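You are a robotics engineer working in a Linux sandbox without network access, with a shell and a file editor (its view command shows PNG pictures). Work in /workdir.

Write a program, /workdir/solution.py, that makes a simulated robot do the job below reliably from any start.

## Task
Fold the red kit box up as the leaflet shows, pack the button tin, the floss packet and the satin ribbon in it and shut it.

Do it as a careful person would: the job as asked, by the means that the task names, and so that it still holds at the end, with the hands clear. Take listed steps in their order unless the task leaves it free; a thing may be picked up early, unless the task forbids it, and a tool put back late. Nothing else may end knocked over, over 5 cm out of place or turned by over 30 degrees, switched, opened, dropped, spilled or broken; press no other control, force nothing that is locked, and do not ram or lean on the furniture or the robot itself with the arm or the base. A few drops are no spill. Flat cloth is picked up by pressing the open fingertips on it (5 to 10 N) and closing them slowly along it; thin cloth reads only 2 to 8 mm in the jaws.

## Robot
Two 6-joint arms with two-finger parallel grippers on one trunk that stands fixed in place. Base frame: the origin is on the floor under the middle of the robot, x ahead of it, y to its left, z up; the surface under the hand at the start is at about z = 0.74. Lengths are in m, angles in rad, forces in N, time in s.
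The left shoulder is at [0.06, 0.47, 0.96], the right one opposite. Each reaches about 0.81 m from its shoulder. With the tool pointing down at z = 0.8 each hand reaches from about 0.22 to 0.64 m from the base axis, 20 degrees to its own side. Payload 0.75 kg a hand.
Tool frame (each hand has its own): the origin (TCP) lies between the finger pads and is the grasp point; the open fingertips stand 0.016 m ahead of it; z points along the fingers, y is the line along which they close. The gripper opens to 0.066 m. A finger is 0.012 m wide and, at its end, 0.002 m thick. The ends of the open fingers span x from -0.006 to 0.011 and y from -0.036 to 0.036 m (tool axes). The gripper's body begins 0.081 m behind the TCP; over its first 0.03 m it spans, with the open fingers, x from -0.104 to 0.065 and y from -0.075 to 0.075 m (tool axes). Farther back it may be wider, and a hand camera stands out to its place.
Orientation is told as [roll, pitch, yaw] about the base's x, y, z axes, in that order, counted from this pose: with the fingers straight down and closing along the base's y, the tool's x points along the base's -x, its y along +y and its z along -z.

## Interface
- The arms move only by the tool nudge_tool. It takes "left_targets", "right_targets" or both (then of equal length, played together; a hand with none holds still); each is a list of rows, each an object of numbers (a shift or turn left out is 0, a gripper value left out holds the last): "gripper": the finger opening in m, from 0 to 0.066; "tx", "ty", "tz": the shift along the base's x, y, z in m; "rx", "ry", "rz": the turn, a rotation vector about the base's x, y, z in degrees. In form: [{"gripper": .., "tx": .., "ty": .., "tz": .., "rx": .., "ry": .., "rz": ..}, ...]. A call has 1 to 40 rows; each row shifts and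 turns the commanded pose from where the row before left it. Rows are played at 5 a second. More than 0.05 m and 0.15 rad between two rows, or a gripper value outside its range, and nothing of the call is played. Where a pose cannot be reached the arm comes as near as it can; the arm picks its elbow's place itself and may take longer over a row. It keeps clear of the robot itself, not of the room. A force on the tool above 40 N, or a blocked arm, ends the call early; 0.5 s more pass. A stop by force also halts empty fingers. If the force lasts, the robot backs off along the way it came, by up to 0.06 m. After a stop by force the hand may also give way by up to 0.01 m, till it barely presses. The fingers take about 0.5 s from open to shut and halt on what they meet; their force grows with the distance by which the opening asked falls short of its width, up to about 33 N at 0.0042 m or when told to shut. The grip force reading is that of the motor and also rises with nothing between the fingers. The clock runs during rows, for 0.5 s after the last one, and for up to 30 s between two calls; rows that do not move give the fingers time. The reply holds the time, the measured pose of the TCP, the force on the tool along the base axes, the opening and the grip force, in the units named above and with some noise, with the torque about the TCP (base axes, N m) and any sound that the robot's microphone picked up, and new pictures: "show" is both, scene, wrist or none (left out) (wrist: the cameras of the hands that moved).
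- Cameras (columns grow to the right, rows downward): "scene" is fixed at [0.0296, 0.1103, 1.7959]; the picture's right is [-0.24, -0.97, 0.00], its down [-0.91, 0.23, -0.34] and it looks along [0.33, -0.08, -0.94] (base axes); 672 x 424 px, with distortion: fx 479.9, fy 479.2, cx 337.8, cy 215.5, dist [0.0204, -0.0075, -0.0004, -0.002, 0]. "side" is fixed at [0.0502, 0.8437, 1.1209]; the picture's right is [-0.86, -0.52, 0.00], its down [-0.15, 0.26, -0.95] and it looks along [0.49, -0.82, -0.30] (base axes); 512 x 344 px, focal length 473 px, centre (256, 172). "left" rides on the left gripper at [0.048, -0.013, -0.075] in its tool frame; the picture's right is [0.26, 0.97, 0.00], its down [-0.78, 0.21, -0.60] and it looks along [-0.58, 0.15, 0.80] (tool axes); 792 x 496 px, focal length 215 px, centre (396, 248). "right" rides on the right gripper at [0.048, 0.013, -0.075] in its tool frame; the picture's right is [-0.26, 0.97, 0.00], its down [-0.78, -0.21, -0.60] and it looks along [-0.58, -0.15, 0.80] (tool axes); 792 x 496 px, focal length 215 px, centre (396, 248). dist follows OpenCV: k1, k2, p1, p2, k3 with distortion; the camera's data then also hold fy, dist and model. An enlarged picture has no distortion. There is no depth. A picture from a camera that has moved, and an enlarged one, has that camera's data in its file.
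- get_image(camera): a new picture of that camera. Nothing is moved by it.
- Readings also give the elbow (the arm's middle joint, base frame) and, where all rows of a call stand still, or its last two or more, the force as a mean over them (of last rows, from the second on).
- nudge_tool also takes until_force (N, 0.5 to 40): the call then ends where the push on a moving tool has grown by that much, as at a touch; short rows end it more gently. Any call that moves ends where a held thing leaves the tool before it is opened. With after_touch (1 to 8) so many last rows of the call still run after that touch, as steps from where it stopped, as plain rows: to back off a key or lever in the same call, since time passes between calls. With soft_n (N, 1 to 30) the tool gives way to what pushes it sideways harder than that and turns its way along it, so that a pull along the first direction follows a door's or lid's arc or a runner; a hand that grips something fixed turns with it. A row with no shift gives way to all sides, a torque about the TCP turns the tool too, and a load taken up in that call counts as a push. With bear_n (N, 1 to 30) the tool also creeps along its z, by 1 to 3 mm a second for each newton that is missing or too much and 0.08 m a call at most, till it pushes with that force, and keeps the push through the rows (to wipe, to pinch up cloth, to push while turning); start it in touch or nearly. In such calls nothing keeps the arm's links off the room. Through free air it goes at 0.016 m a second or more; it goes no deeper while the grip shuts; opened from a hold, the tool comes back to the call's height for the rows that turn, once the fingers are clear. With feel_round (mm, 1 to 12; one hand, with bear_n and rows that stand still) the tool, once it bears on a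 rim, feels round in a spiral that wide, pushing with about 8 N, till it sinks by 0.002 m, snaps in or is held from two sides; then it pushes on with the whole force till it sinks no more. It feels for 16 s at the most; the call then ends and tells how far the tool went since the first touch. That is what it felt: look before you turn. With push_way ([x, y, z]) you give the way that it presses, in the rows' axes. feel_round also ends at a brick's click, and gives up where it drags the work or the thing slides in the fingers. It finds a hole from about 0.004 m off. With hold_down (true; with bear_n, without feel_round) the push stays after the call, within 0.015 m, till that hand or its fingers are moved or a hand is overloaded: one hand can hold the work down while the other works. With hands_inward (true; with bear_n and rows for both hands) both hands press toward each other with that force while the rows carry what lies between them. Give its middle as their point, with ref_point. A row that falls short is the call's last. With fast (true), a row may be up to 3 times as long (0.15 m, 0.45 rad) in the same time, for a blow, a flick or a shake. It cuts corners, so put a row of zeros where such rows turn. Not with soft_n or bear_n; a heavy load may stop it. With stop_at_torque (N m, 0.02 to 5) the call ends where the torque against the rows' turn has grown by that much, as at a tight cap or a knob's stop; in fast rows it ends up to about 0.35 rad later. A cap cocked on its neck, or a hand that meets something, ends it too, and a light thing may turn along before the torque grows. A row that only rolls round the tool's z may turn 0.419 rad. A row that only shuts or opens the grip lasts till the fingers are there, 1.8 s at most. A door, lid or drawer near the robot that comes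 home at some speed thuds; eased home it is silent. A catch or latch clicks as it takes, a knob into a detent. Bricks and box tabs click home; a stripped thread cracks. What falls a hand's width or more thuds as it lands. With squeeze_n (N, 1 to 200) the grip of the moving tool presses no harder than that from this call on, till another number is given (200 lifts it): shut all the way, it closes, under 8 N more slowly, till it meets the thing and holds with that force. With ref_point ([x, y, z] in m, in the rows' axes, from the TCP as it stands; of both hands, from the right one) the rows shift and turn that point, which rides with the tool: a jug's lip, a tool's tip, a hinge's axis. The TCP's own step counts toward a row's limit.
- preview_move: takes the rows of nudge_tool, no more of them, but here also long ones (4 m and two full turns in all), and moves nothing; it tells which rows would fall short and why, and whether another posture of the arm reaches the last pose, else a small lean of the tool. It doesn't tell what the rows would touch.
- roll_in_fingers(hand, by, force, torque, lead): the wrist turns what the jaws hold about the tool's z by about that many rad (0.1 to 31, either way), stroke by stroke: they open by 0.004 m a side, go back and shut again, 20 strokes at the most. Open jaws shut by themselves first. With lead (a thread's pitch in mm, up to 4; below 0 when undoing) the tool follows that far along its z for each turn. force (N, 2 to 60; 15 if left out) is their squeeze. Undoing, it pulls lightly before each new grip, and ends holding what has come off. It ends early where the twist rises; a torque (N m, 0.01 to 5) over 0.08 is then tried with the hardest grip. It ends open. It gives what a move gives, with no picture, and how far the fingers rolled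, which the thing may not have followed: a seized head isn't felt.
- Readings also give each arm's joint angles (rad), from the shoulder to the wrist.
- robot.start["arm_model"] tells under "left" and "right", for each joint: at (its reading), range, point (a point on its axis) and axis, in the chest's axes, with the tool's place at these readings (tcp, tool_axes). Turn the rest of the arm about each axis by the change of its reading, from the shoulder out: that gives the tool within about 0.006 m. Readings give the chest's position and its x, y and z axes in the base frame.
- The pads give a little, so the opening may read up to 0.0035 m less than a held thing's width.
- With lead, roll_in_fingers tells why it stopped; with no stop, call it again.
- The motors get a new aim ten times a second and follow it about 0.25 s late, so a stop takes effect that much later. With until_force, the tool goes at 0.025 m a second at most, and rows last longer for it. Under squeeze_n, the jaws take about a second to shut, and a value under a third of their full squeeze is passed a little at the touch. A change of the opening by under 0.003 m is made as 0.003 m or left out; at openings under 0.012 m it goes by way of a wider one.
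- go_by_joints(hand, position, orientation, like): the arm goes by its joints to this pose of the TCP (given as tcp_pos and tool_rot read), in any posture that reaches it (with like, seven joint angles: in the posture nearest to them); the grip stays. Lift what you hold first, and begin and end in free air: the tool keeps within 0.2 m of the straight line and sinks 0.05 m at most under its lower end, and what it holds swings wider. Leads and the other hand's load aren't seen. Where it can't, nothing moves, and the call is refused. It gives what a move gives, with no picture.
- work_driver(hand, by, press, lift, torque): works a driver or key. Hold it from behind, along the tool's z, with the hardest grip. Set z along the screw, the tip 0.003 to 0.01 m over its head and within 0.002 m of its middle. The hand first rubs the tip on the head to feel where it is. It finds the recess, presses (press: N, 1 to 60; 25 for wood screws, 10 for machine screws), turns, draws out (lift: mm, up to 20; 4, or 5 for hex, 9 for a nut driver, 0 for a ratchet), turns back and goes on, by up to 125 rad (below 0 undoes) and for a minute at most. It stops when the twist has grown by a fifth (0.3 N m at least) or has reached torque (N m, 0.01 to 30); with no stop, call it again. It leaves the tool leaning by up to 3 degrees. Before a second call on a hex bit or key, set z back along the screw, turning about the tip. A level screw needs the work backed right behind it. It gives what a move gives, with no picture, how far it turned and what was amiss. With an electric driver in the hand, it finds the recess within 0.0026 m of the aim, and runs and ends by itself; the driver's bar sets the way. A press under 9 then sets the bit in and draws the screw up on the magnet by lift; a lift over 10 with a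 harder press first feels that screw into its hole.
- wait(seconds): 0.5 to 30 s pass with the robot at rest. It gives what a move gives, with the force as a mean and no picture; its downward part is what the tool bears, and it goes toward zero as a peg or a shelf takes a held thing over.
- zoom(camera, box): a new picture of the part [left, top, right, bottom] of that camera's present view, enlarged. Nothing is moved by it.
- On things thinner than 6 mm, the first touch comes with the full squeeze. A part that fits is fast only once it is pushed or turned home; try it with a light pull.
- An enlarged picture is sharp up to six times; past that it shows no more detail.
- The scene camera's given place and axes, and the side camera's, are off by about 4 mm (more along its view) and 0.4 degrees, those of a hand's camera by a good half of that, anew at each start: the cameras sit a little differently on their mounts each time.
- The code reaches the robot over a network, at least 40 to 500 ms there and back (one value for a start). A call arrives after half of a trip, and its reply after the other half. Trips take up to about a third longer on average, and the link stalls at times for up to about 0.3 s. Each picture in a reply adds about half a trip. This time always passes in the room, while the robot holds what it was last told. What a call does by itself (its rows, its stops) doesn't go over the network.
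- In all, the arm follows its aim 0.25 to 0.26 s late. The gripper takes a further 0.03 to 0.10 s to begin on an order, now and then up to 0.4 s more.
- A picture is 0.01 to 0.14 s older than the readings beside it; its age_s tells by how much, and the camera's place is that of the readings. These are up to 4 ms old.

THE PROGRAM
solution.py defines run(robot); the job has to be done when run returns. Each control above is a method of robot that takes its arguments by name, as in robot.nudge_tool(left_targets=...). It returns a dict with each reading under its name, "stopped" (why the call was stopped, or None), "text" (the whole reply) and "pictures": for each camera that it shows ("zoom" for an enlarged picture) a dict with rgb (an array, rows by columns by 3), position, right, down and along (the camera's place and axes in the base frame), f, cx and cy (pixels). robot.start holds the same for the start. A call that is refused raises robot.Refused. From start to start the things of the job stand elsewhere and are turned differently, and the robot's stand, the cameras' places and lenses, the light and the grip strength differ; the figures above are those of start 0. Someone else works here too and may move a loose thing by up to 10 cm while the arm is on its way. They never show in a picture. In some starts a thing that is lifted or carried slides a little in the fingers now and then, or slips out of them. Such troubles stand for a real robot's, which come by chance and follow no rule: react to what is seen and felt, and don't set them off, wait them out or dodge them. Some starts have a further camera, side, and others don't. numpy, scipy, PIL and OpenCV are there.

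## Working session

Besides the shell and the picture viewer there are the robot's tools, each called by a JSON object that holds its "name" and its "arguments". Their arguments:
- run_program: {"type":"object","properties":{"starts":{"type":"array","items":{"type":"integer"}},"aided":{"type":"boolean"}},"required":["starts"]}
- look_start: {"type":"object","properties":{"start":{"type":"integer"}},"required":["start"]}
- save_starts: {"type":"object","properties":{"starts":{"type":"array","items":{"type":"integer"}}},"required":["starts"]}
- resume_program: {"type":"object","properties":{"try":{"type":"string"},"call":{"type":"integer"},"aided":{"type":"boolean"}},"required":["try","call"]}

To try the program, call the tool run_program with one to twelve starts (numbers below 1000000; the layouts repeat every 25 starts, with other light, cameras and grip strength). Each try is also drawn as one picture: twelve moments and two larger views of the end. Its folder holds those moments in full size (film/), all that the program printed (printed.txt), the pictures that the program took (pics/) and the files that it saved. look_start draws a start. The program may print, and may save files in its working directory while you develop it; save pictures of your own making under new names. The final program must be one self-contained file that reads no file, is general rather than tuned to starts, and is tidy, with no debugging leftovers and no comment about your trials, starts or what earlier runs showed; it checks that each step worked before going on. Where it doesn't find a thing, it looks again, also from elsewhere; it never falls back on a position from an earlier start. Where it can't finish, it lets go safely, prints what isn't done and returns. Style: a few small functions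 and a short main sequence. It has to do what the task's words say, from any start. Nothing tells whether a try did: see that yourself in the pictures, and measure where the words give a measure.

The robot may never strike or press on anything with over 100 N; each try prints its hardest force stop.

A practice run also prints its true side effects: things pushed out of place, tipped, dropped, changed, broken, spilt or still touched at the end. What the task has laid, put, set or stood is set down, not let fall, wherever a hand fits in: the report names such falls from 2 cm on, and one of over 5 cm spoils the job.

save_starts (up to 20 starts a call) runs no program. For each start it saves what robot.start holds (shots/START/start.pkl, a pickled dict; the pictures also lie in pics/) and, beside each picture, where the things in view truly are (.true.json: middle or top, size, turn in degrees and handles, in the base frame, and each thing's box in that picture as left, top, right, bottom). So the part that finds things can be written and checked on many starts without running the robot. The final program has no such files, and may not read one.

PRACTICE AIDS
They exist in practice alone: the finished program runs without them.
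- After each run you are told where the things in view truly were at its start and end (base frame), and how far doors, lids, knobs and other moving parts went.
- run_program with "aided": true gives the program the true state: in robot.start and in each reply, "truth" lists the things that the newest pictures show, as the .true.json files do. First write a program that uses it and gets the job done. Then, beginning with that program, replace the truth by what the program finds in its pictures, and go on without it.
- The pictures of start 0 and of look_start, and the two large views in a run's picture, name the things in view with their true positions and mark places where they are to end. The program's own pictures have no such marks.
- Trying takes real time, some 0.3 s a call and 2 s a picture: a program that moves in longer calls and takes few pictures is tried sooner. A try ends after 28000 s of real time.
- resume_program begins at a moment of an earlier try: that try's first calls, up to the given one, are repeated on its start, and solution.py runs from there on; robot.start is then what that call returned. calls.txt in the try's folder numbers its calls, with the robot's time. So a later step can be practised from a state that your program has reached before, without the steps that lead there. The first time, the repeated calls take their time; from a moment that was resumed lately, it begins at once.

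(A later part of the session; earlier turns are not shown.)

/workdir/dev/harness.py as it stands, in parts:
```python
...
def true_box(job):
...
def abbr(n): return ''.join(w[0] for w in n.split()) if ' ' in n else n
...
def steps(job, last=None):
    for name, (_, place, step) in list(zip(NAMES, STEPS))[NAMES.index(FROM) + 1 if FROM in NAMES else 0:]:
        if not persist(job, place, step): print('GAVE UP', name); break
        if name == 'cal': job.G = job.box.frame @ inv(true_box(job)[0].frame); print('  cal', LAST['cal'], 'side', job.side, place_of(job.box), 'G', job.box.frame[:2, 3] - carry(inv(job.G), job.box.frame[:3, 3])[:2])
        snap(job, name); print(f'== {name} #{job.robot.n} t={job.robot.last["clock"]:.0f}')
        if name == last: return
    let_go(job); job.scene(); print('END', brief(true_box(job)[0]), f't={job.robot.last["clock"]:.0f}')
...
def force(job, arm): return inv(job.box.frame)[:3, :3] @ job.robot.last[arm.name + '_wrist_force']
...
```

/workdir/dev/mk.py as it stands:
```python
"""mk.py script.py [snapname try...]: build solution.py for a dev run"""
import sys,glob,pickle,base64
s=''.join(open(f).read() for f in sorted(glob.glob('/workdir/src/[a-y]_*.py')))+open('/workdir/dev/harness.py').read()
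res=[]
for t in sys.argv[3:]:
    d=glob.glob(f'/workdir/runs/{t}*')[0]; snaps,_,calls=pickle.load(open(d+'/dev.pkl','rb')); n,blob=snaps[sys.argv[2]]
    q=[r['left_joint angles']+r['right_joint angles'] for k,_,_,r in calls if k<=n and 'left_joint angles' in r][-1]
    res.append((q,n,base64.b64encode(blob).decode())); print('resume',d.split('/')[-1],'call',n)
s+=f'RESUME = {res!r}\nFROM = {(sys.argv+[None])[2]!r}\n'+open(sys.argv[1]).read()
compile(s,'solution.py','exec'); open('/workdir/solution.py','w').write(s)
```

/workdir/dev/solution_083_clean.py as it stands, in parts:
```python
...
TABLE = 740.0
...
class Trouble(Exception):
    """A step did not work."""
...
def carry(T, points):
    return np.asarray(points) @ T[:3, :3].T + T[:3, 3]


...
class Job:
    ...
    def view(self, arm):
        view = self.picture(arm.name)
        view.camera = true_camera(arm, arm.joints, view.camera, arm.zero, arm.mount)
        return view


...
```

{"name": "run_program", "arguments": {"starts": [182,179,181,7,32,180,184,21], "aided": true}}

```text
start 182: the program ran to its end; ended at 479 s after 176 calls; force stops 0; side effects: none; picture: runs/086_start182/film.png
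truly, at the start (base frame, m): red kit box middle [0.459, 0.079, 0.741], turned -176.0 degrees; button tin middle [0.623, 0.314, 0.749], turned -178.0 degrees; red kit box inside top [0.459, 0.078, 0.742], turned -176.0 degrees; floss packet middle [0.489, 0.352, 0.749], turned -9.0 degrees; satin ribbon middle [0.565, -0.452, 0.749], turned 145.0 degrees; red kit box right front ear middle [0.344, 0.182, 0.741], turned to -0.0 degrees (shut 90.0, open 0.0); red kit box wall top middle [0.448, 0.218, 0.741], turned to -0.0 degrees (shut 90.0, open 0.0); red kit box inner wall middle [0.446, 0.246, 0.741], turned to -0.0 degrees (shut 90.0, open 0.0); red kit box front wall middle [0.45, 0.19, 0.741], turned to -0.0 degrees (shut 90.0, open 0.0); red kit box right back ear middle [0.361, -0.038, 0.741], turned to 0.0 degrees (shut 90.0, open 0.0); red kit box right side middle [0.352, 0.071, 0.741], turned to -0.0 degrees (shut 90.0, open 0.0); red kit box right lid wing middle [0.378, -0.149, 0.741], turned to 0.0 degrees (shut 90.0, open 0.0); red kit box back wall middle [0.467, -0.031, 0.741], turned to -0.0 degrees (shut 90.0, open 0.0); red kit box lid middle [0.475, -0.138, 0.741], turned to 0.0 degrees (shut 90.0, open 0.0); red kit box left front ear middle [0.556, 0.199, 0.741], turned to -0.0 degrees (shut 90.0, open 0.0); red kit box left side middle [0.565, 0.088, 0.741], turned to -0.0 degrees (shut 90.0, open 0.0)
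truly, at the end (base frame, m): red kit box middle [0.396, -0.024, 0.741], turned 179.0 degrees; button tin middle [0.623, 0.314, 0.749], turned -178.0 degrees; red kit box inside top [0.396, -0.025, 0.742], turned 179.0 degrees; floss packet middle [0.489, 0.352, 0.749], turned -9.0 degrees; satin ribbon middle [0.565, -0.452, 0.749], turned 145.0 degrees; red kit box right back ear middle [0.307, -0.131, 0.767], turned to -11.3 degrees (shut 90.0, open 0.0); red kit box wall top middle [0.399, 0.059, 0.793], turned to 90.8 degrees (shut 90.0, open 0.0); red kit box back wall middle [0.394, -0.135, 0.741], turned to -0.1 degrees (shut 90.0, open 0.0); red kit box front wall middle [0.399, 0.061, 0.767], turned to 89.5 degrees (shut 90.0, open 0.0); red kit box inner wall middle [0.398, 0.056, 0.767], turned to 88.4 degrees (shut 90.0, open 0.0); red kit box right front ear middle [0.347, 0.06, 0.767], turned to 89.6 degrees (shut 90.0, open 0.0); red kit box left front ear middle [0.451, 0.057, 0.767], turned to 89.6 degrees (shut 90.0, open 0.0); red kit box right lid wing middle [0.293, -0.243, 0.741], turned to 0.1 degrees (shut 90.0, open 0.0); red kit box lid middle [0.391, -0.242, 0.741], turned to 0.1 degrees (shut 90.0, open 0.0); red kit box left back ear middle [0.475, -0.136, 0.767], turned to -0.9 degrees (shut 90.0, open 0.0); red kit box right side middle [0.315, -0.022, 0.767], turned to 89.4 degrees (shut 90.0, open 0.0)
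truly, parts that move: red kit box right front ear turns from 90 (shut) to 0 (open) degrees: -0 at the start, -26.1 to 134.2 on the way, 89.6 at the end; red kit box wall top turns from 90 (shut) to 0 (open) degrees: -0 at the start, -0.1 to 92.1 on the way, 90.8 at the end; red kit box inner wall turns from 90 (shut) to 0 (open) degrees: -0 at the start, -0.2 to 124.3 on the way, 88.4 at the end; red kit box front wall turns from 90 (shut) to 0 (open) degrees: -0 at the start, -0 to 90.5 on the way, 89.5 at the end; red kit box right back ear turns from 90 (shut) to 0 (open) degrees: 0 at the start, -26.1 to 0 on the way, -11.3 at the end; red kit box right side turns from 90 (shut) to 0 (open) degrees: -0 at the start, -0 to 148.4 on the way, 89.4 at the end; red kit box right lid wing turns from 90 (shut) to 0 (open) degrees: 0 at the start, 0 to 0.1 on the way, 0.1 at the end; red kit box back wall turns from 90 (shut) to 0 (open) degrees: -0 at the start, -0.1 to 0.3 on the way, -0.1 at the end

start 179: the program ran to its end; ended at 573 s after 232 calls; force stops 0; side effects: none; picture: runs/086_start179/film.png
truly, at the start (base frame, m): red kit box middle [0.46, 0.158, 0.741], turned 160.0 degrees; button tin middle [0.624, 0.293, 0.75], turned 162.0 degrees; red kit box inside top [0.46, 0.156, 0.742], turned 160.0 degrees; floss packet middle [0.367, 0.383, 0.749], turned 165.0 degrees; satin ribbon middle [0.441, -0.322, 0.749], turned 167.0 degrees; red kit box inner wall middle [0.518, 0.314, 0.741], turned to 0.0 degrees (shut 90.0, open 0.0); red kit box right front ear middle [0.399, 0.299, 0.741], turned to -0.0 degrees (shut 90.0, open 0.0); red kit box wall top middle [0.508, 0.288, 0.741], turned to 0.0 degrees (shut 90.0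, open 0.0); red kit box front wall middle [0.499, 0.261, 0.741], turned to -0.0 degrees (shut 90.0, open 0.0); red kit box right lid wing middle [0.291, -0.016, 0.741], turned to 0.0 degrees (shut 90.0, open 0.0); red kit box lid middle [0.384, -0.047, 0.741], turned to 0.0 degrees (shut 90.0, open 0.0); red kit box right side middle [0.36, 0.195, 0.741], turned to -0.0 degrees (shut 90.0, open 0.0); red kit box lid flap middle [0.348, -0.143, 0.741], turned to 0.0 degrees (shut 90.0, open 0.0); red kit box left front ear middle [0.599, 0.225, 0.741], turned to 0.0 degrees (shut 90.0, open 0.0); red kit box right back ear middle [0.322, 0.092, 0.741], turned to 0.0 degrees (shut 90.0, open 0.0); red kit box back wall middle [0.421, 0.054, 0.741], turned to -0.0 degrees (shut 90.0, open 0.0)
truly, at the end (base frame, m): red kit box middle [0.401, -0.021, 0.741], turned 180.0 degrees; button tin middle [0.473, 0.4, 0.749], turned -179.0 degrees; red kit box inside top [0.401, -0.022, 0.742], turned 180.0 degrees; floss packet middle [0.367, 0.383, 0.749], turned 165.0 degrees; satin ribbon middle [0.452, -0.432, 0.749], turned 167.0 degrees; red kit box right back ear middle [0.313, -0.13, 0.767], turned to -12.4 degrees (shut 90.0, open 0.0); red kit box wall top middle [0.402, 0.061, 0.793], turned to 92.9 degrees (shut 90.0, open 0.0); red kit box front wall middle [0.402, 0.064, 0.767], turned to 89.5 degrees (shut 90.0, open 0.0); red kit box inner wall middle [0.402, 0.059, 0.767], turned to 86.3 degrees (shut 90.0, open 0.0); red kit box back wall middle [0.4, -0.132, 0.741], turned to -0.1 degrees (shut 90.0, open 0.0); red kit box right front ear middle [0.35, 0.062, 0.767], turned to 89.6 degrees (shut 90.0, open 0.0); red kit box left front ear middle [0.454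, 0.061, 0.767], turned to 89.6 degrees (shut 90.0, open 0.0); red kit box right lid wing middle [0.301, -0.242, 0.741], turned to 0.1 degrees (shut 90.0, open 0.0); red kit box lid middle [0.399, -0.239, 0.741], turned to 0.1 degrees (shut 90.0, open 0.0); red kit box right side middle [0.32, -0.021, 0.767], turned to 89.7 degrees (shut 90.0, open 0.0); red kit box left back ear middle [0.482, -0.132, 0.767], turned to -0.7 degrees (shut 90.0, open 0.0)
truly, parts that move: red kit box inner wall turns from 90 (shut) to 0 (open) degrees: 0 at the start, 0 to 96.8 on the way, 86.3 at the end; red kit box right front ear turns from 90 (shut) to 0 (open) degrees: -0 at the start, -27.7 to 131.7 on the way, 89.6 at the end; red kit box wall top turns from 90 (shut) to 0 (open) degrees: 0 at the start, -0.1 to 96.5 on the way, 92.9 at the end; red kit box front wall turns from 90 (shut) to 0 (open) degrees: -0 at the start, -0 to 90.5 on the way, 89.5 at the end; red kit box right lid wing turns from 90 (shut) to 0 (open) degrees: 0 at the start, 0 to 0.1 on the way, 0.1 at the end; red kit box lid turns from 90 (shut) to 0 (open) degrees: 0 at the start, -0.1 to 0.2 on the way, 0.1 at the end; red kit box right side turns from 90 (shut) to 0 (open) degrees: -0 at the start, -0 to 149.2 on the way, 89.7 at the end; red kit box lid flap turns from 90 (shut) to 0 (open) degrees: 0 at the start, 0 to 0.3 on the way, 0.3 at the end

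start 181: the program ran to its end; ended at 556 s after 207 calls; force stops 0; side effects: none; picture: runs/086_start181/film.png
truly, at the start (base frame, m): red kit box middle [0.443, -0.066, 0.741], turned 5.0 degrees; button tin middle [0.654, 0.322, 0.749], turned 73.0 degrees; red kit box inside top [0.442, -0.065, 0.742], turned 5.0 degrees; floss packet middle [0.349, 0.343, 0.749], turned 29.0 degrees; satin ribbon middle [0.47, -0.402, 0.749], turned 156.0 degrees; red kit box left front ear middle [0.346, -0.187, 0.741], turned to -0.0 degrees (shut 90.0, open 0.0); red kit box left side middle [0.336, -0.075, 0.741], turned to -0.0 degrees (shut 90.0, open 0.0); red kit box front wall middle [0.452, -0.177, 0.741], turned to -0.0 degrees (shut 90.0, open 0.0); red kit box wall top middle [0.454, -0.205, 0.741], turned to -0.0 degrees (shut 90.0, open 0.0); red kit box left lid wing middle [0.326, 0.146, 0.741], turned to 0.0 degrees (shut 90.0, open 0.0); red kit box inner wall middle [0.457, -0.233, 0.741], turned to -0.0 degrees (shut 90.0, open 0.0); red kit box left back ear middle [0.327, 0.034, 0.741], turned to 0.0 degrees (shut 90.0, open 0.0); red kit box lid middle [0.424, 0.151, 0.741], turned to 0.0 degrees (shut 90.0, open 0.0); red kit box back wall middle [0.433, 0.044, 0.741], turned to -0.0 degrees (shut 90.0, open 0.0); red kit box lid flap middle [0.416, 0.253, 0.741], turned to 0.0 degrees (shut 90.0, open 0.0); red kit box right front ear middle [0.558, -0.168, 0.741], turned to -0.0 degrees (shut 90.0, open 0.0)
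truly, at the end (base frame, m): red kit box middle [0.39, 0.023, 0.741], turned 4.0 degrees; button tin middle [0.654, 0.322, 0.749], turned 73.0 degrees; red kit box inside top [0.39, 0.025, 0.742], turned 4.0 degrees; floss packet middle [0.442, 0.431, 0.749], turned 0.0 degrees; satin ribbon middle [0.47, -0.402, 0.749], turned 156.0 degrees; red kit box left back ear middle [0.297, 0.127, 0.767], turned to -10.5 degrees (shut 90.0, open 0.0); red kit box wall top middle [0.395, -0.059, 0.793], turned to 93.5 degrees (shut 90.0, open 0.0); red kit box back wall middle [0.383, 0.134, 0.741], turned to -0.0 degrees (shut 90.0, open 0.0); red kit box front wall middle [0.395, -0.061, 0.767], turned to 89.5 degrees (shut 90.0, open 0.0); red kit box inner wall middle [0.395, -0.056, 0.767], turned to 85.7 degrees (shut 90.0, open 0.0); red kit box left front ear middle [0.343, -0.062, 0.767], turned to 89.6 degrees (shut 90.0, open 0.0); red kit box right front ear middle [0.447, -0.056, 0.767], turned to 89.6 degrees (shut 90.0, open 0.0); red kit box left lid wing middle [0.278, 0.238, 0.741], turned to 0.1 degrees (shut 90.0, open 0.0); red kit box lid middle [0.376, 0.241, 0.741], turned to 0.0 degrees (shut 90.0, open 0.0); red kit box right back ear middle [0.464, 0.138, 0.767], turned to -0.9 degrees (shut 90.0, open 0.0); red kit box left side middle [0.309, 0.018, 0.767], turned to 89.6 degrees (shut 90.0, open 0.0)
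truly, parts that move: red kit box left front ear turns from 90 (shut) to 0 (open) degrees: -0 at the start, -24.8 to 132.3 on the way, 89.6 at the end; red kit box left side turns from 90 (shut) to 0 (open) degrees: -0 at the start, -0 to 147.9 on the way, 89.6 at the end; red kit box front wall turns from 90 (shut) to 0 (open) degrees: -0 at the start, -0 to 91.5 on the way, 89.5 at the end; red kit box wall top turns from 90 (shut) to 0 (open) degrees: -0 at the start, -0 to 94.5 on the way, 93.5 at the end; red kit box left lid wing turns from 90 (shut) to 0 (open) degrees: 0 at the start, 0 to 0.1 on the way, 0.1 at the end; red kit box inner wall turns from 90 (shut) to 0 (open) degrees: -0 at the start, -0.1 to 123.4 on the way, 85.7 at the end; red kit box left back ear turns from 90 (shut) to 0 (open) degrees: 0 at the start, -24.8 to 0 on the way, -10.5 at the end; red kit box lid turns from 90 (shut) to 0 (open) degrees: 0 at the start, -1 to 0.3 on the way, 0 at the end

start 7: the program ran to its end; ended at 614 s after 197 calls; force stops 0; side effects: none; picture: runs/086_start7/film.png
truly, at the start (base frame, m): red kit box middle [0.459, 0.079, 0.741], turned -176.0 degrees; button tin middle [0.623, 0.314, 0.749], turned -178.0 degrees; red kit box inside top [0.459, 0.078, 0.742], turned -176.0 degrees; floss packet middle [0.489, 0.352, 0.749], turned -9.0 degrees; satin ribbon middle [0.565, -0.452, 0.749], turned 145.0 degrees; red kit box right back ear middle [0.361, -0.038, 0.741], turned to 0.0 degrees (shut 90.0, open 0.0); red kit box right lid wing middle [0.378, -0.149, 0.741], turned to 0.0 degrees (shut 90.0, open 0.0); red kit box right front ear middle [0.344, 0.182, 0.741], turned to -0.0 degrees (shut 90.0,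 open 0.0); red kit box back wall middle [0.467, -0.031, 0.741], turned to -0.0 degrees (shut 90.0, open 0.0); red kit box lid middle [0.475, -0.138, 0.741], turned to 0.0 degrees (shut 90.0, open 0.0); red kit box wall top middle [0.448, 0.218, 0.741], turned to -0.0 degrees (shut 90.0, open 0.0); red kit box front wall middle [0.45, 0.19, 0.741], turned to -0.0 degrees (shut 90.0, open 0.0); red kit box inner wall middle [0.446, 0.246, 0.741], turned to -0.0 degrees (shut 90.0, open 0.0); red kit box right side middle [0.352, 0.071, 0.741], turned to -0.0 degrees (shut 90.0, open 0.0); red kit box lid flap middle [0.483, -0.24, 0.741], turned to 0.0 degrees (shut 90.0, open 0.0); red kit box left lid wing middle [0.573, -0.134, 0.741], turned to 0.0 degrees (shut 90.0, open 0.0)
truly, at the end (base frame, m): red kit box middle [0.398, -0.017, 0.741], turned 180.0 degrees; button tin middle [0.623, 0.314, 0.749], turned -178.0 degrees; red kit box inside top [0.398, -0.018, 0.742], turned 180.0 degrees; floss packet middle [0.489, 0.352, 0.749], turned -9.0 degrees; satin ribbon middle [0.565, -0.452, 0.749], turned 145.0 degrees; red kit box right back ear middle [0.311, -0.126, 0.767], turned to -12.3 degrees (shut 90.0, open 0.0); red kit box wall top middle [0.398, 0.066, 0.793], turned to 95.8 degrees (shut 90.0, open 0.0); red kit box front wall middle [0.398, 0.068, 0.767], turned to 89.5 degrees (shut 90.0, open 0.0); red kit box back wall middle [0.398, -0.128, 0.741], turned to -0.0 degrees (shut 90.0, open 0.0); red kit box inner wall middle [0.398, 0.063, 0.767], turned to 83.4 degrees (shut 90.0, open 0.0); red kit box left front ear middle [0.45, 0.065, 0.767], turned to 89.6 degrees (shut 90.0, open 0.0); red kit box right front ear middle [0.346, 0.066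, 0.767], turned to 89.6 degrees (shut 90.0, open 0.0); red kit box right lid wing middle [0.299, -0.238, 0.741], turned to 0.1 degrees (shut 90.0, open 0.0); red kit box lid middle [0.398, -0.235, 0.741], turned to 0.0 degrees (shut 90.0, open 0.0); red kit box right side middle [0.317, -0.017, 0.767], turned to 90.2 degrees (shut 90.0, open 0.0); red kit box left back ear middle [0.479, -0.127, 0.767], turned to -0.8 degrees (shut 90.0, open 0.0)
truly, parts that move: red kit box right back ear turns from 90 (shut) to 0 (open) degrees: 0 at the start, -27.3 to 0.1 on the way, -12.3 at the end; red kit box right lid wing turns from 90 (shut) to 0 (open) degrees: 0 at the start, 0 to 0.1 on the way, 0.1 at the end; red kit box right front ear turns from 90 (shut) to 0 (open) degrees: -0 at the start, -27.4 to 135.2 on the way, 89.6 at the end; red kit box back wall turns from 90 (shut) to 0 (open) degrees: -0 at the start, -0.8 to -0 on the way, -0 at the end; red kit box lid turns from 90 (shut) to 0 (open) degrees: 0 at the start, -0.1 to 0.2 on the way, 0 at the end; red kit box wall top turns from 90 (shut) to 0 (open) degrees: -0 at the start, -0 to 101.7 on the way, 95.8 at the end; red kit box front wall turns from 90 (shut) to 0 (open) degrees: -0 at the start, -0 to 90.5 on the way, 89.5 at the end; red kit box inner wall turns from 90 (shut) to 0 (open) degrees: -0 at the start, -0.1 to 92.4 on the way, 83.4 at the end

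start 32: the program ran to its end; ended at 472 s after 171 calls; force stops 0; side effects: none; picture: runs/086_start32/film.png
truly, at the start (base frame, m): red kit box middle [0.459, 0.079, 0.741], turned -176.0 degrees; button tin middle [0.623, 0.314, 0.749], turned -178.0 degrees; red kit box inside top [0.459, 0.078, 0.742], turned -176.0 degrees; floss packet middle [0.489, 0.352, 0.749], turned -9.0 degrees; satin ribbon middle [0.565, -0.452, 0.749], turned 145.0 degrees; red kit box inner wall middle [0.446, 0.246, 0.741], turned to -0.0 degrees (shut 90.0, open 0.0); red kit box wall top middle [0.448, 0.218, 0.741], turned to -0.0 degrees (shut 90.0, open 0.0); red kit box right front ear middle [0.344, 0.182, 0.741], turned to -0.0 degrees (shut 90.0, open 0.0); red kit box front wall middle [0.45, 0.19, 0.741], turned to -0.0 degrees (shut 90.0, open 0.0); red kit box left front ear middle [0.556, 0.199, 0.741], turned to -0.0 degrees (shut 90.0, open 0.0); red kit box right side middle [0.352, 0.071, 0.741], turned to -0.0 degrees (shut 90.0, open 0.0); red kit box left side middle [0.565, 0.088, 0.741], turned to -0.0 degrees (shut 90.0, open 0.0); red kit box right back ear middle [0.361, -0.038, 0.741], turned to 0.0 degrees (shut 90.0, open 0.0); red kit box right lid wing middle [0.378, -0.149, 0.741], turned to 0.0 degrees (shut 90.0, open 0.0); red kit box back wall middle [0.467, -0.031, 0.741], turned to -0.0 degrees (shut 90.0, open 0.0); red kit box lid middle [0.475, -0.138, 0.741], turned to 0.0 degrees (shut 90.0, open 0.0)
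truly, at the end (base frame, m): red kit box middle [0.398, -0.013, 0.741], turned 180.0 degrees; button tin middle [0.623, 0.314, 0.749], turned -178.0 degrees; red kit box inside top [0.398, -0.014, 0.742], turned 180.0 degrees; floss packet middle [0.489, 0.352, 0.749], turned -9.0 degrees; satin ribbon middle [0.565, -0.452, 0.749], turned 145.0 degrees; red kit box right back ear middle [0.311, -0.122, 0.767], turned to -10.8 degrees (shut 90.0, open 0.0); red kit box wall top middle [0.399, 0.07, 0.793], turned to 92.1 degrees (shut 90.0, open 0.0); red kit box back wall middle [0.398, -0.124, 0.741], turned to -0.1 degrees (shut 90.0, open 0.0); red kit box front wall middle [0.399, 0.072, 0.767], turned to 89.5 degrees (shut 90.0, open 0.0); red kit box inner wall middle [0.399, 0.067, 0.767], turned to 87.1 degrees (shut 90.0, open 0.0); red kit box right front ear middle [0.347, 0.07, 0.767], turned to 89.6 degrees (shut 90.0, open 0.0); red kit box left front ear middle [0.451, 0.069, 0.767], turned to 89.6 degrees (shut 90.0, open 0.0); red kit box right lid wing middle [0.299, -0.234, 0.741], turned to 0.1 degrees (shut 90.0, open 0.0); red kit box lid middle [0.397, -0.231, 0.741], turned to 0.1 degrees (shut 90.0, open 0.0); red kit box right side middle [0.317, -0.012, 0.767], turned to 89.5 degrees (shut 90.0, open 0.0); red kit box left back ear middle [0.479, -0.123, 0.767], turned to -0.8 degrees (shut 90.0, open 0.0)
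truly, parts that move: red kit box inner wall turns from 90 (shut) to 0 (open) degrees: -0 at the start, -0.1 to 114.1 on the way, 87.1 at the end; red kit box wall top turns from 90 (shut) to 0 (open) degrees: -0 at the start, -0 to 93.3 on the way, 92.1 at the end; red kit box right front ear turns from 90 (shut) to 0 (open) degrees: -0 at the start, -25.2 to 135.2 on the way, 89.6 at the end; red kit box front wall turns from 90 (shut) to 0 (open) degrees: -0 at the start, -0 to 90.5 on the way, 89.5 at the end; red kit box left front ear turns from 90 (shut) to 0 (open) degrees: -0 at the start, -6.4 to 132 on the way, 89.6 at the end; red kit box right side turns from 90 (shut) to 0 (open) degrees: -0 at the start, -0 to 148 on the way, 89.5 at the end; red kit box left side turns from 90 (shut) to 0 (open) degrees: -0 at the start, -0 to 140.8 on the way, 89.5 at the end; red kit box right back ear turns from 90 (shut) to 0 (open) degrees: 0 at the start, -25.1 to 0 on the way, -10.8 at the end

start 180: the program ran to its end; ended at 678 s after 218 calls; force stops 0; side effects: none; picture: runs/086_start180/film.png
truly, at the start (base frame, m): red kit box middle [0.452, 0.09, 0.741], turned 4.0 degrees; button tin middle [0.322, 0.495, 0.749], turned 65.0 degrees; red kit box inside top [0.452, 0.091, 0.742], turned 4.0 degrees; floss packet middle [0.47, 0.531, 0.749], turned 169.0 degrees; satin ribbon middle [0.466, -0.221, 0.749], turned 75.0 degrees; red kit box left front ear middle [0.354, -0.029, 0.741], turned to -0.0 degrees (shut 90.0, open 0.0); red kit box left side middle [0.346, 0.082, 0.741], turned to -0.0 degrees (shut 90.0, open 0.0); red kit box front wall middle [0.461, -0.02, 0.741], turned to -0.0 degrees (shut 90.0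, open 0.0); red kit box wall top middle [0.463, -0.049, 0.741], turned to -0.0 degrees (shut 90.0, open 0.0); red kit box inner wall middle [0.465, -0.077, 0.741], turned to -0.0 degrees (shut 90.0, open 0.0); red kit box left back ear middle [0.338, 0.192, 0.741], turned to 0.0 degrees (shut 90.0, open 0.0); red kit box left lid wing middle [0.338, 0.304, 0.741], turned to 0.0 degrees (shut 90.0, open 0.0); red kit box lid flap middle [0.429, 0.41, 0.741], turned to 0.0 degrees (shut 90.0, open 0.0); red kit box lid middle [0.436, 0.307, 0.741], turned to 0.0 degrees (shut 90.0, open 0.0); red kit box back wall middle [0.444, 0.2, 0.741], turned to -0.0 degrees (shut 90.0, open 0.0); red kit box right front ear middle [0.567, -0.013, 0.741], turned to -0.0 degrees (shut 90.0, open 0.0)
truly, at the end (base frame, m): red kit box middle [0.392, 0.022, 0.741], turned 1.0 degrees; button tin middle [0.322, 0.495, 0.749], turned 65.0 degrees; red kit box inside top [0.392, 0.023, 0.742], turned 1.0 degrees; floss packet middle [0.47, 0.531, 0.749], turned 169.0 degrees; satin ribbon middle [0.446, -0.398, 0.749], turned 76.0 degrees; red kit box left back ear middle [0.303, 0.129, 0.767], turned to -10.8 degrees (shut 90.0, open 0.0); red kit box wall top middle [0.394, -0.061, 0.793], turned to 92.8 degrees (shut 90.0, open 0.0); red kit box back wall middle [0.39, 0.132, 0.741], turned to -0.1 degrees (shut 90.0, open 0.0); red kit box front wall middle [0.395, -0.063, 0.767], turned to 89.5 degrees (shut 90.0, open 0.0); red kit box inner wall middle [0.394, -0.058, 0.767], turned to 86.4 degrees (shut 90.0, open 0.0); red kit box right front ear middle [0.446, -0.059, 0.767], turned to 89.6 degrees (shut 90.0, open 0.0); red kit box left front ear middle [0.343, -0.062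, 0.767], turned to 89.6 degrees (shut 90.0, open 0.0); red kit box left lid wing middle [0.289, 0.241, 0.741], turned to 0.1 degrees (shut 90.0, open 0.0); red kit box lid middle [0.387, 0.239, 0.741], turned to 0.1 degrees (shut 90.0, open 0.0); red kit box left side middle [0.311, 0.02, 0.767], turned to 89.6 degrees (shut 90.0, open 0.0); red kit box right back ear middle [0.471, 0.134, 0.767], turned to -0.6 degrees (shut 90.0, open 0.0)
truly, parts that move: red kit box left front ear turns from 90 (shut) to 0 (open) degrees: -0 at the start, -25.2 to 133.6 on the way, 89.6 at the end; red kit box left side turns from 90 (shut) to 0 (open) degrees: -0 at the start, -0 to 148 on the way, 89.6 at the end; red kit box front wall turns from 90 (shut) to 0 (open) degrees: -0 at the start, -0 to 90.7 on the way, 89.5 at the end; red kit box wall top turns from 90 (shut) to 0 (open) degrees: -0 at the start, -0 to 94.1 on the way, 92.8 at the end; red kit box inner wall turns from 90 (shut) to 0 (open) degrees: -0 at the start, -0.1 to 120 on the way, 86.4 at the end; red kit box left back ear turns from 90 (shut) to 0 (open) degrees: 0 at the start, -25.1 to 0 on the way, -10.8 at the end; red kit box left lid wing turns from 90 (shut) to 0 (open) degrees: 0 at the start, 0 to 0.1 on the way, 0.1 at the end; red kit box lid flap turns from 90 (shut) to 0 (open) degrees: 0 at the start, 0 to 0 on the way, 0 at the end

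start 184: the program ran to its end; ended at 577 s after 207 calls; force stops 0; side effects: none; picture: runs/086_start184/film.png
truly, at the start (base frame, m): red kit box middle [0.436, -0.056, 0.741], turned 11.0 degrees; button tin middle [0.652, 0.386, 0.749], turned 138.0 degrees; red kit box inside top [0.435, -0.055, 0.742], turned 11.0 degrees; floss packet middle [0.439, 0.378, 0.749], turned 170.0 degrees; satin ribbon middle [0.473, -0.321, 0.749], turned -15.0 degrees; red kit box lid middle [0.396, 0.158, 0.741], turned to 0.0 degrees (shut 90.0, open 0.0); red kit box lid flap middle [0.377, 0.259, 0.741], turned to 0.0 degrees (shut 90.0, open 0.0); red kit box left lid wing middle [0.298, 0.144, 0.741], turned to 0.0 degrees (shut 90.0, open 0.0); red kit box right lid wing middle [0.491, 0.18, 0.741], turned to 0.0 degrees (shut 90.0, open 0.0); red kit box left side middle [0.33, -0.075, 0.741], turned to 0.0 degrees (shut 90.0, open 0.0); red kit box left front ear middle [0.351, -0.185, 0.741], turned to -0.0 degrees (shut 90.0, open 0.0); red kit box back wall middle [0.415, 0.053, 0.741], turned to -0.0 degrees (shut 90.0, open 0.0); red kit box left back ear middle [0.31, 0.033, 0.741], turned to 0.0 degrees (shut 90.0, open 0.0); red kit box front wall middle [0.456, -0.165, 0.741], turned to -0.0 degrees (shut 90.0, open 0.0); red kit box wall top middle [0.461, -0.193, 0.741], turned to -0.0 degrees (shut 90.0, open 0.0); red kit box right back ear middle [0.52, 0.072, 0.741], turned to 0.0 degrees (shut 90.0, open 0.0)
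truly, at the end (base frame, m): red kit box middle [0.403, 0.021, 0.741], turned 1.0 degrees; button tin middle [0.652, 0.386, 0.749], turned 138.0 degrees; red kit box inside top [0.403, 0.023, 0.742], turned 1.0 degrees; floss packet middle [0.459, 0.432, 0.749], turned 180.0 degrees; satin ribbon middle [0.473, -0.321, 0.749], turned -15.0 degrees; red kit box left back ear middle [0.315, 0.13, 0.767], turned to -10.9 degrees (shut 90.0, open 0.0); red kit box wall top middle [0.404, -0.061, 0.793], turned to 92.6 degrees (shut 90.0, open 0.0); red kit box front wall middle [0.404, -0.063, 0.767], turned to 89.5 degrees (shut 90.0, open 0.0); red kit box back wall middle [0.402, 0.132, 0.741], turned to -0.2 degrees (shut 90.0, open 0.0); red kit box inner wall middle [0.404, -0.058, 0.767], turned to 86.6 degrees (shut 90.0, open 0.0); red kit box left front ear middle [0.352, -0.062, 0.767], turned to 89.6 degrees (shut 90.0, open 0.0); red kit box right front ear middle [0.456, -0.06, 0.767], turned to 89.6 degrees (shut 90.0, open 0.0); red kit box left lid wing middle [0.302, 0.242, 0.741], turned to 0.1 degrees (shut 90.0, open 0.0); red kit box lid middle [0.4, 0.239, 0.741], turned to 0.1 degrees (shut 90.0, open 0.0); red kit box left side middle [0.322, 0.02, 0.767], turned to 89.5 degrees (shut 90.0, open 0.0); red kit box right back ear middle [0.483, 0.132, 0.767], turned to -1.0 degrees (shut 90.0, open 0.0)
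truly, parts that move: red kit box lid turns from 90 (shut) to 0 (open) degrees: 0 at the start, 0 to 0.2 on the way, 0.1 at the end; red kit box lid flap turns from 90 (shut) to 0 (open) degrees: 0 at the start, 0 to 0.1 on the way, 0.1 at the end; red kit box left lid wing turns from 90 (shut) to 0 (open) degrees: 0 at the start, 0 to 0.1 on the way, 0.1 at the end; red kit box right lid wing turns from 90 (shut) to 0 (open) degrees: 0 at the start, 0 to 0.1 on the way, 0.1 at the end; red kit box left side turns from 90 (shut) to 0 (open) degrees: 0 at the start, 0 to 148.1 on the way, 89.5 at the end; red kit box left front ear turns from 90 (shut) to 0 (open) degrees: -0 at the start, -25.3 to 133.8 on the way, 89.6 at the end; red kit box back wall turns from 90 (shut) to 0 (open) degrees: -0 at the start, -0.2 to -0 on the way, -0.2 at the end; red kit box left back ear turns from 90 (shut) to 0 (open) degrees: 0 at the start, -25.2 to 0 on the way, -10.9 at the end

start 21: the program ran to its end; ended at 511 s after 184 calls; force stops 0; side effects: none; picture: runs/086_start21/film.png
truly, at the start (base frame, m): red kit box middle [0.414, 0.131, 0.741], turned -176.0 degrees; button tin middle [0.502, 0.416, 0.749], turned -117.0 degrees; red kit box inside top [0.414, 0.13, 0.742], turned -176.0 degrees; floss packet middle [0.432, 0.32, 0.751], turned 22.0 degrees; satin ribbon middle [0.606, -0.411, 0.749], turned 109.0 degrees; red kit box right lid wing middle [0.333, -0.097, 0.741], turned to 0.0 degrees (shut 90.0, open 0.0); red kit box right back ear middle [0.316, 0.013, 0.741], turned to 0.0 degrees (shut 90.0, open 0.0); red kit box lid middle [0.431, -0.086, 0.741], turned to 0.0 degrees (shut 90.0, open 0.0); red kit box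 back wall middle [0.423, 0.021, 0.741], turned to -0.0 degrees (shut 90.0, open 0.0); red kit box inner wall middle [0.401, 0.298, 0.741], turned to -0.0 degrees (shut 90.0, open 0.0); red kit box wall top middle [0.404, 0.27, 0.741], turned to -0.0 degrees (shut 90.0, open 0.0); red kit box front wall middle [0.406, 0.242, 0.741], turned to -0.0 degrees (shut 90.0, open 0.0); red kit box lid flap middle [0.439, -0.188, 0.741], turned to 0.0 degrees (shut 90.0, open 0.0); red kit box right side middle [0.307, 0.123, 0.741], turned to -0.0 degrees (shut 90.0, open 0.0); red kit box left lid wing middle [0.529, -0.082, 0.741], turned to 0.0 degrees (shut 90.0, open 0.0); red kit box right front ear middle [0.299, 0.234, 0.741], turned to -0.0 degrees (shut 90.0, open 0.0)
truly, at the end (base frame, m): red kit box middle [0.393, -0.018, 0.741], turned -180.0 degrees; button tin middle [0.502, 0.416, 0.749], turned -117.0 degrees; red kit box inside top [0.393, -0.02, 0.742], turned -180.0 degrees; floss packet middle [0.397, 0.387, 0.749], turned 0.0 degrees; satin ribbon middle [0.606, -0.411, 0.749], turned 109.0 degrees; red kit box right back ear middle [0.306, -0.128, 0.767], turned to -12.6 degrees (shut 90.0, open 0.0); red kit box wall top middle [0.392, 0.064, 0.793], turned to 96.9 degrees (shut 90.0, open 0.0); red kit box front wall middle [0.392, 0.066, 0.767], turned to 89.6 degrees (shut 90.0, open 0.0); red kit box inner wall middle [0.392, 0.062, 0.767], turned to 83.6 degrees (shut 90.0, open 0.0); red kit box back wall middle [0.393, -0.129, 0.741], turned to 0.0 degrees (shut 90.0, open 0.0); red kit box right front ear middle [0.341, 0.064, 0.767], turned to 89.6 degrees (shut 90.0, open 0.0); red kit box left front ear middle [0.444, 0.064, 0.767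], turned to 89.6 degrees (shut 90.0, open 0.0); red kit box right lid wing middle [0.295, -0.24, 0.741], turned to 0.1 degrees (shut 90.0, open 0.0); red kit box lid middle [0.393, -0.236, 0.741], turned to 0.0 degrees (shut 90.0, open 0.0); red kit box right side middle [0.312, -0.018, 0.767], turned to 90.3 degrees (shut 90.0, open 0.0); red kit box left back ear middle [0.474, -0.128, 0.767], turned to -0.9 degrees (shut 90.0, open 0.0)
truly, parts that move: red kit box right lid wing turns from 90 (shut) to 0 (open) degrees: 0 at the start, 0 to 0.1 on the way, 0.1 at the end; red kit box right back ear turns from 90 (shut) to 0 (open) degrees: 0 at the start, -27.7 to 0 on the way, -12.6 at the end; red kit box lid turns from 90 (shut) to 0 (open) degrees: 0 at the start, -0.2 to 0.2 on the way, 0 at the end; red kit box back wall turns from 90 (shut) to 0 (open) degrees: -0 at the start, -1.4 to -0 on the way, 0 at the end; red kit box inner wall turns from 90 (shut) to 0 (open) degrees: -0 at the start, -0.1 to 94.8 on the way, 83.6 at the end; red kit box wall top turns from 90 (shut) to 0 (open) degrees: -0 at the start, -0 to 100.9 on the way, 96.9 at the end; red kit box front wall turns from 90 (shut) to 0 (open) degrees: -0 at the start, -0 to 90.5 on the way, 89.6 at the end; red kit box lid flap turns from 90 (shut) to 0 (open) degrees: 0 at the start, 0 to 0.1 on the way, 0.1 at the end
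```

```bash
cd /workdir; for d in runs/086_*; do echo "## $d"; grep -v '^$' $d/printed.txt | sed -n '/== ears/,$p' | grep -v "inner 0/0\|inner -0/\|inner [0-2]/" | cut -c1-170; done
```

```text
## runs/086_start179
== ears #152 t=350
  #161 F (397,-26,-0.6)   
  #164 F front 1/0    
  #171 F inner -1/0    
  #176 F inner -1/0    
  #181 F inner -1/0    
  #191 F inner 24/23    
  #200 F front 44/44    
== front #200 t=485
  roll ok=True z32 Fz7 w12 front=90 rim=96 inner=162 fs=90 ns=90 ffe=91 nfe=91
  #220 !!  click, click grip<seat_tabs<lock_front_wall
  #232 F front 88/90    
== lock #232 t=573
## runs/086_start180
== ears #130 t=389
  #139 F (394,26,0.6)   
  #142 F front 1/0    
  #149 F inner -2/0    
  #154 F inner -2/0    
  #164 F inner 18/18    
  #173 F front 45/46    
== front #173 t=527
  roll(cut) ok=False z52 Fz2 w42 front=90 rim=65 inner=88 fs=86 ns=86 ffe=95 nfe=95
  #187 F front 51/51 inner 45/44    
  roll ok=True z30 Fz8 w11 front=90 rim=64 inner=168 fs=88 ns=88 ffe=91 nfe=91
  #206 !!  click, click grip<seat_tabs<lock_front_wall
  #218 F front 89/90    
== lock #218 t=677
## runs/086_start181
== ears #114 t=288
  #123 F (396,24,1.2)   
  #126 F front 1/0    
  #133 F inner -1/0    
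  #138 F inner -1/0    
  #143 F inner -1/0    
  #153 F inner 25/24    
  #162 F front 43/42    
== front #162 t=423
  roll(cut) ok=False z54 Fz5 w43 front=92 rim=53 inner=85 fs=84 ns=84 ffe=103 nfe=103
  #176 F front 53/51 inner 38/40    
  roll ok=True z29 Fz6 w10 front=90 rim=62 inner=172 fs=88 ns=88 ffe=91 nfe=91
  #198 !!  click, click grip<seat_tabs<lock_front_wall
  #207 F front 89/90    
== lock #207 t=555
## runs/086_start182
== ears #96 t=259
  #105 F (395,-26,-0.9)   
  #108 F front -0/0    
  #135 F inner 15/14    
  #144 F front 44/48    
== front #144 t=393
  roll ok=True z37 Fz12 w20 front=90 rim=22 inner=141 fs=86 ns=86 ffe=90 nfe=91
  #167 !!  click, click grip<seat_tabs<lock_front_wall
  #176 F front 88/90    
== lock #176 t=479
## runs/086_start184
== ears #114 t=298
  #123 F (395,26,0.8)   
  #126 F front 0/0    
  #153 F inner 24/22    
  #162 F front 43/43    
== front #162 t=439
  roll(cut) ok=False z52 Fz4 w43 front=91 rim=58 inner=88 fs=85 ns=85 ffe=102 nfe=101
  #176 F front 52/50 inner 41/42    
  roll ok=True z30 Fz5 w11 front=90 rim=83 inner=167 fs=89 ns=89 ffe=92 nfe=92
  #195 !!  click, click grip<seat_tabs<lock_front_wall
  #207 F front 89/90    
== lock #207 t=576
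## runs/086_start21
== ears #119 t=318
  #128 F (393,-23,0.1)   
  #131 F front 0/0    
  #138 F inner 3/2    
  #143 F inner 25/22    
  #152 F front 43/43    
== front #152 t=417
  roll ok=True z30 Fz5 w14 front=90 rim=101 inner=161 fs=90 ns=90 ffe=90 nfe=90
  #172 !!  click, click grip<seat_tabs<lock_front_wall
  #184 F front 89/90    
== lock #184 t=511
## runs/086_start32
== ears #106 t=288
  #115 F (395,-18,-0.1)   
  #118 F front -0/0    
  #125 F inner 4/2    
  #130 F inner 25/22    
  #139 F front 44/44    
== front #139 t=384
  roll ok=True z26 Fz4 w10 front=90 rim=73 inner=174 fs=88 ns=89 ffe=91 nfe=91
  #159 !!  click, click grip<seat_tabs<lock_front_wall
  #171 F front 88/90    
== lock #171 t=471
## runs/086_start7
== ears #127 t=392
  #136 F (396,-22,-0.3)   
  #139 F front -0/0    
  #151 F inner 3/2    
  #156 F inner 22/20    
  #165 F front 44/45    
== front #165 t=515
  roll ok=True z30 Fz5 w14 front=90 rim=102 inner=161 fs=90 ns=90 ffe=90 nfe=90
  #179 !!  click, click pinch_hem<lock_front_wall<steps
  #197 F front 89/90    
== lock #197 t=613
```

```bash
cd /workdir; cat > dev/jam2.py <<'E'
_roll_over, _stand_side = roll_over, stand_side; N = [0]
def stand_side(job, end):
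    if N[0]: _stand_side(job, end)
def roll_over(job):
    N[0] += 1
    ok = _roll_over(job); a = job.front; job.view(a); t = true_box(job)[0].angles
    print(f"  roll ok={ok} z{carry(a.tool, 16 * Z)[2] - TABLE:.0f} F{force(job, a)} w{a.opening:.0f}", *(f'{abbr(n)}={t[n]:.0f}' for n in ('front', 'rim', 'inner', 'far side', 'near side', 'far front ear', 'near front ear')))
    if N[0] == 1 and job.side < 0: raise Trouble('injected')
    return ok
def script(job): steps(job, 'lock')
E
python3 dev/mk.py dev/jam2.py
```

```text
(no output)
```

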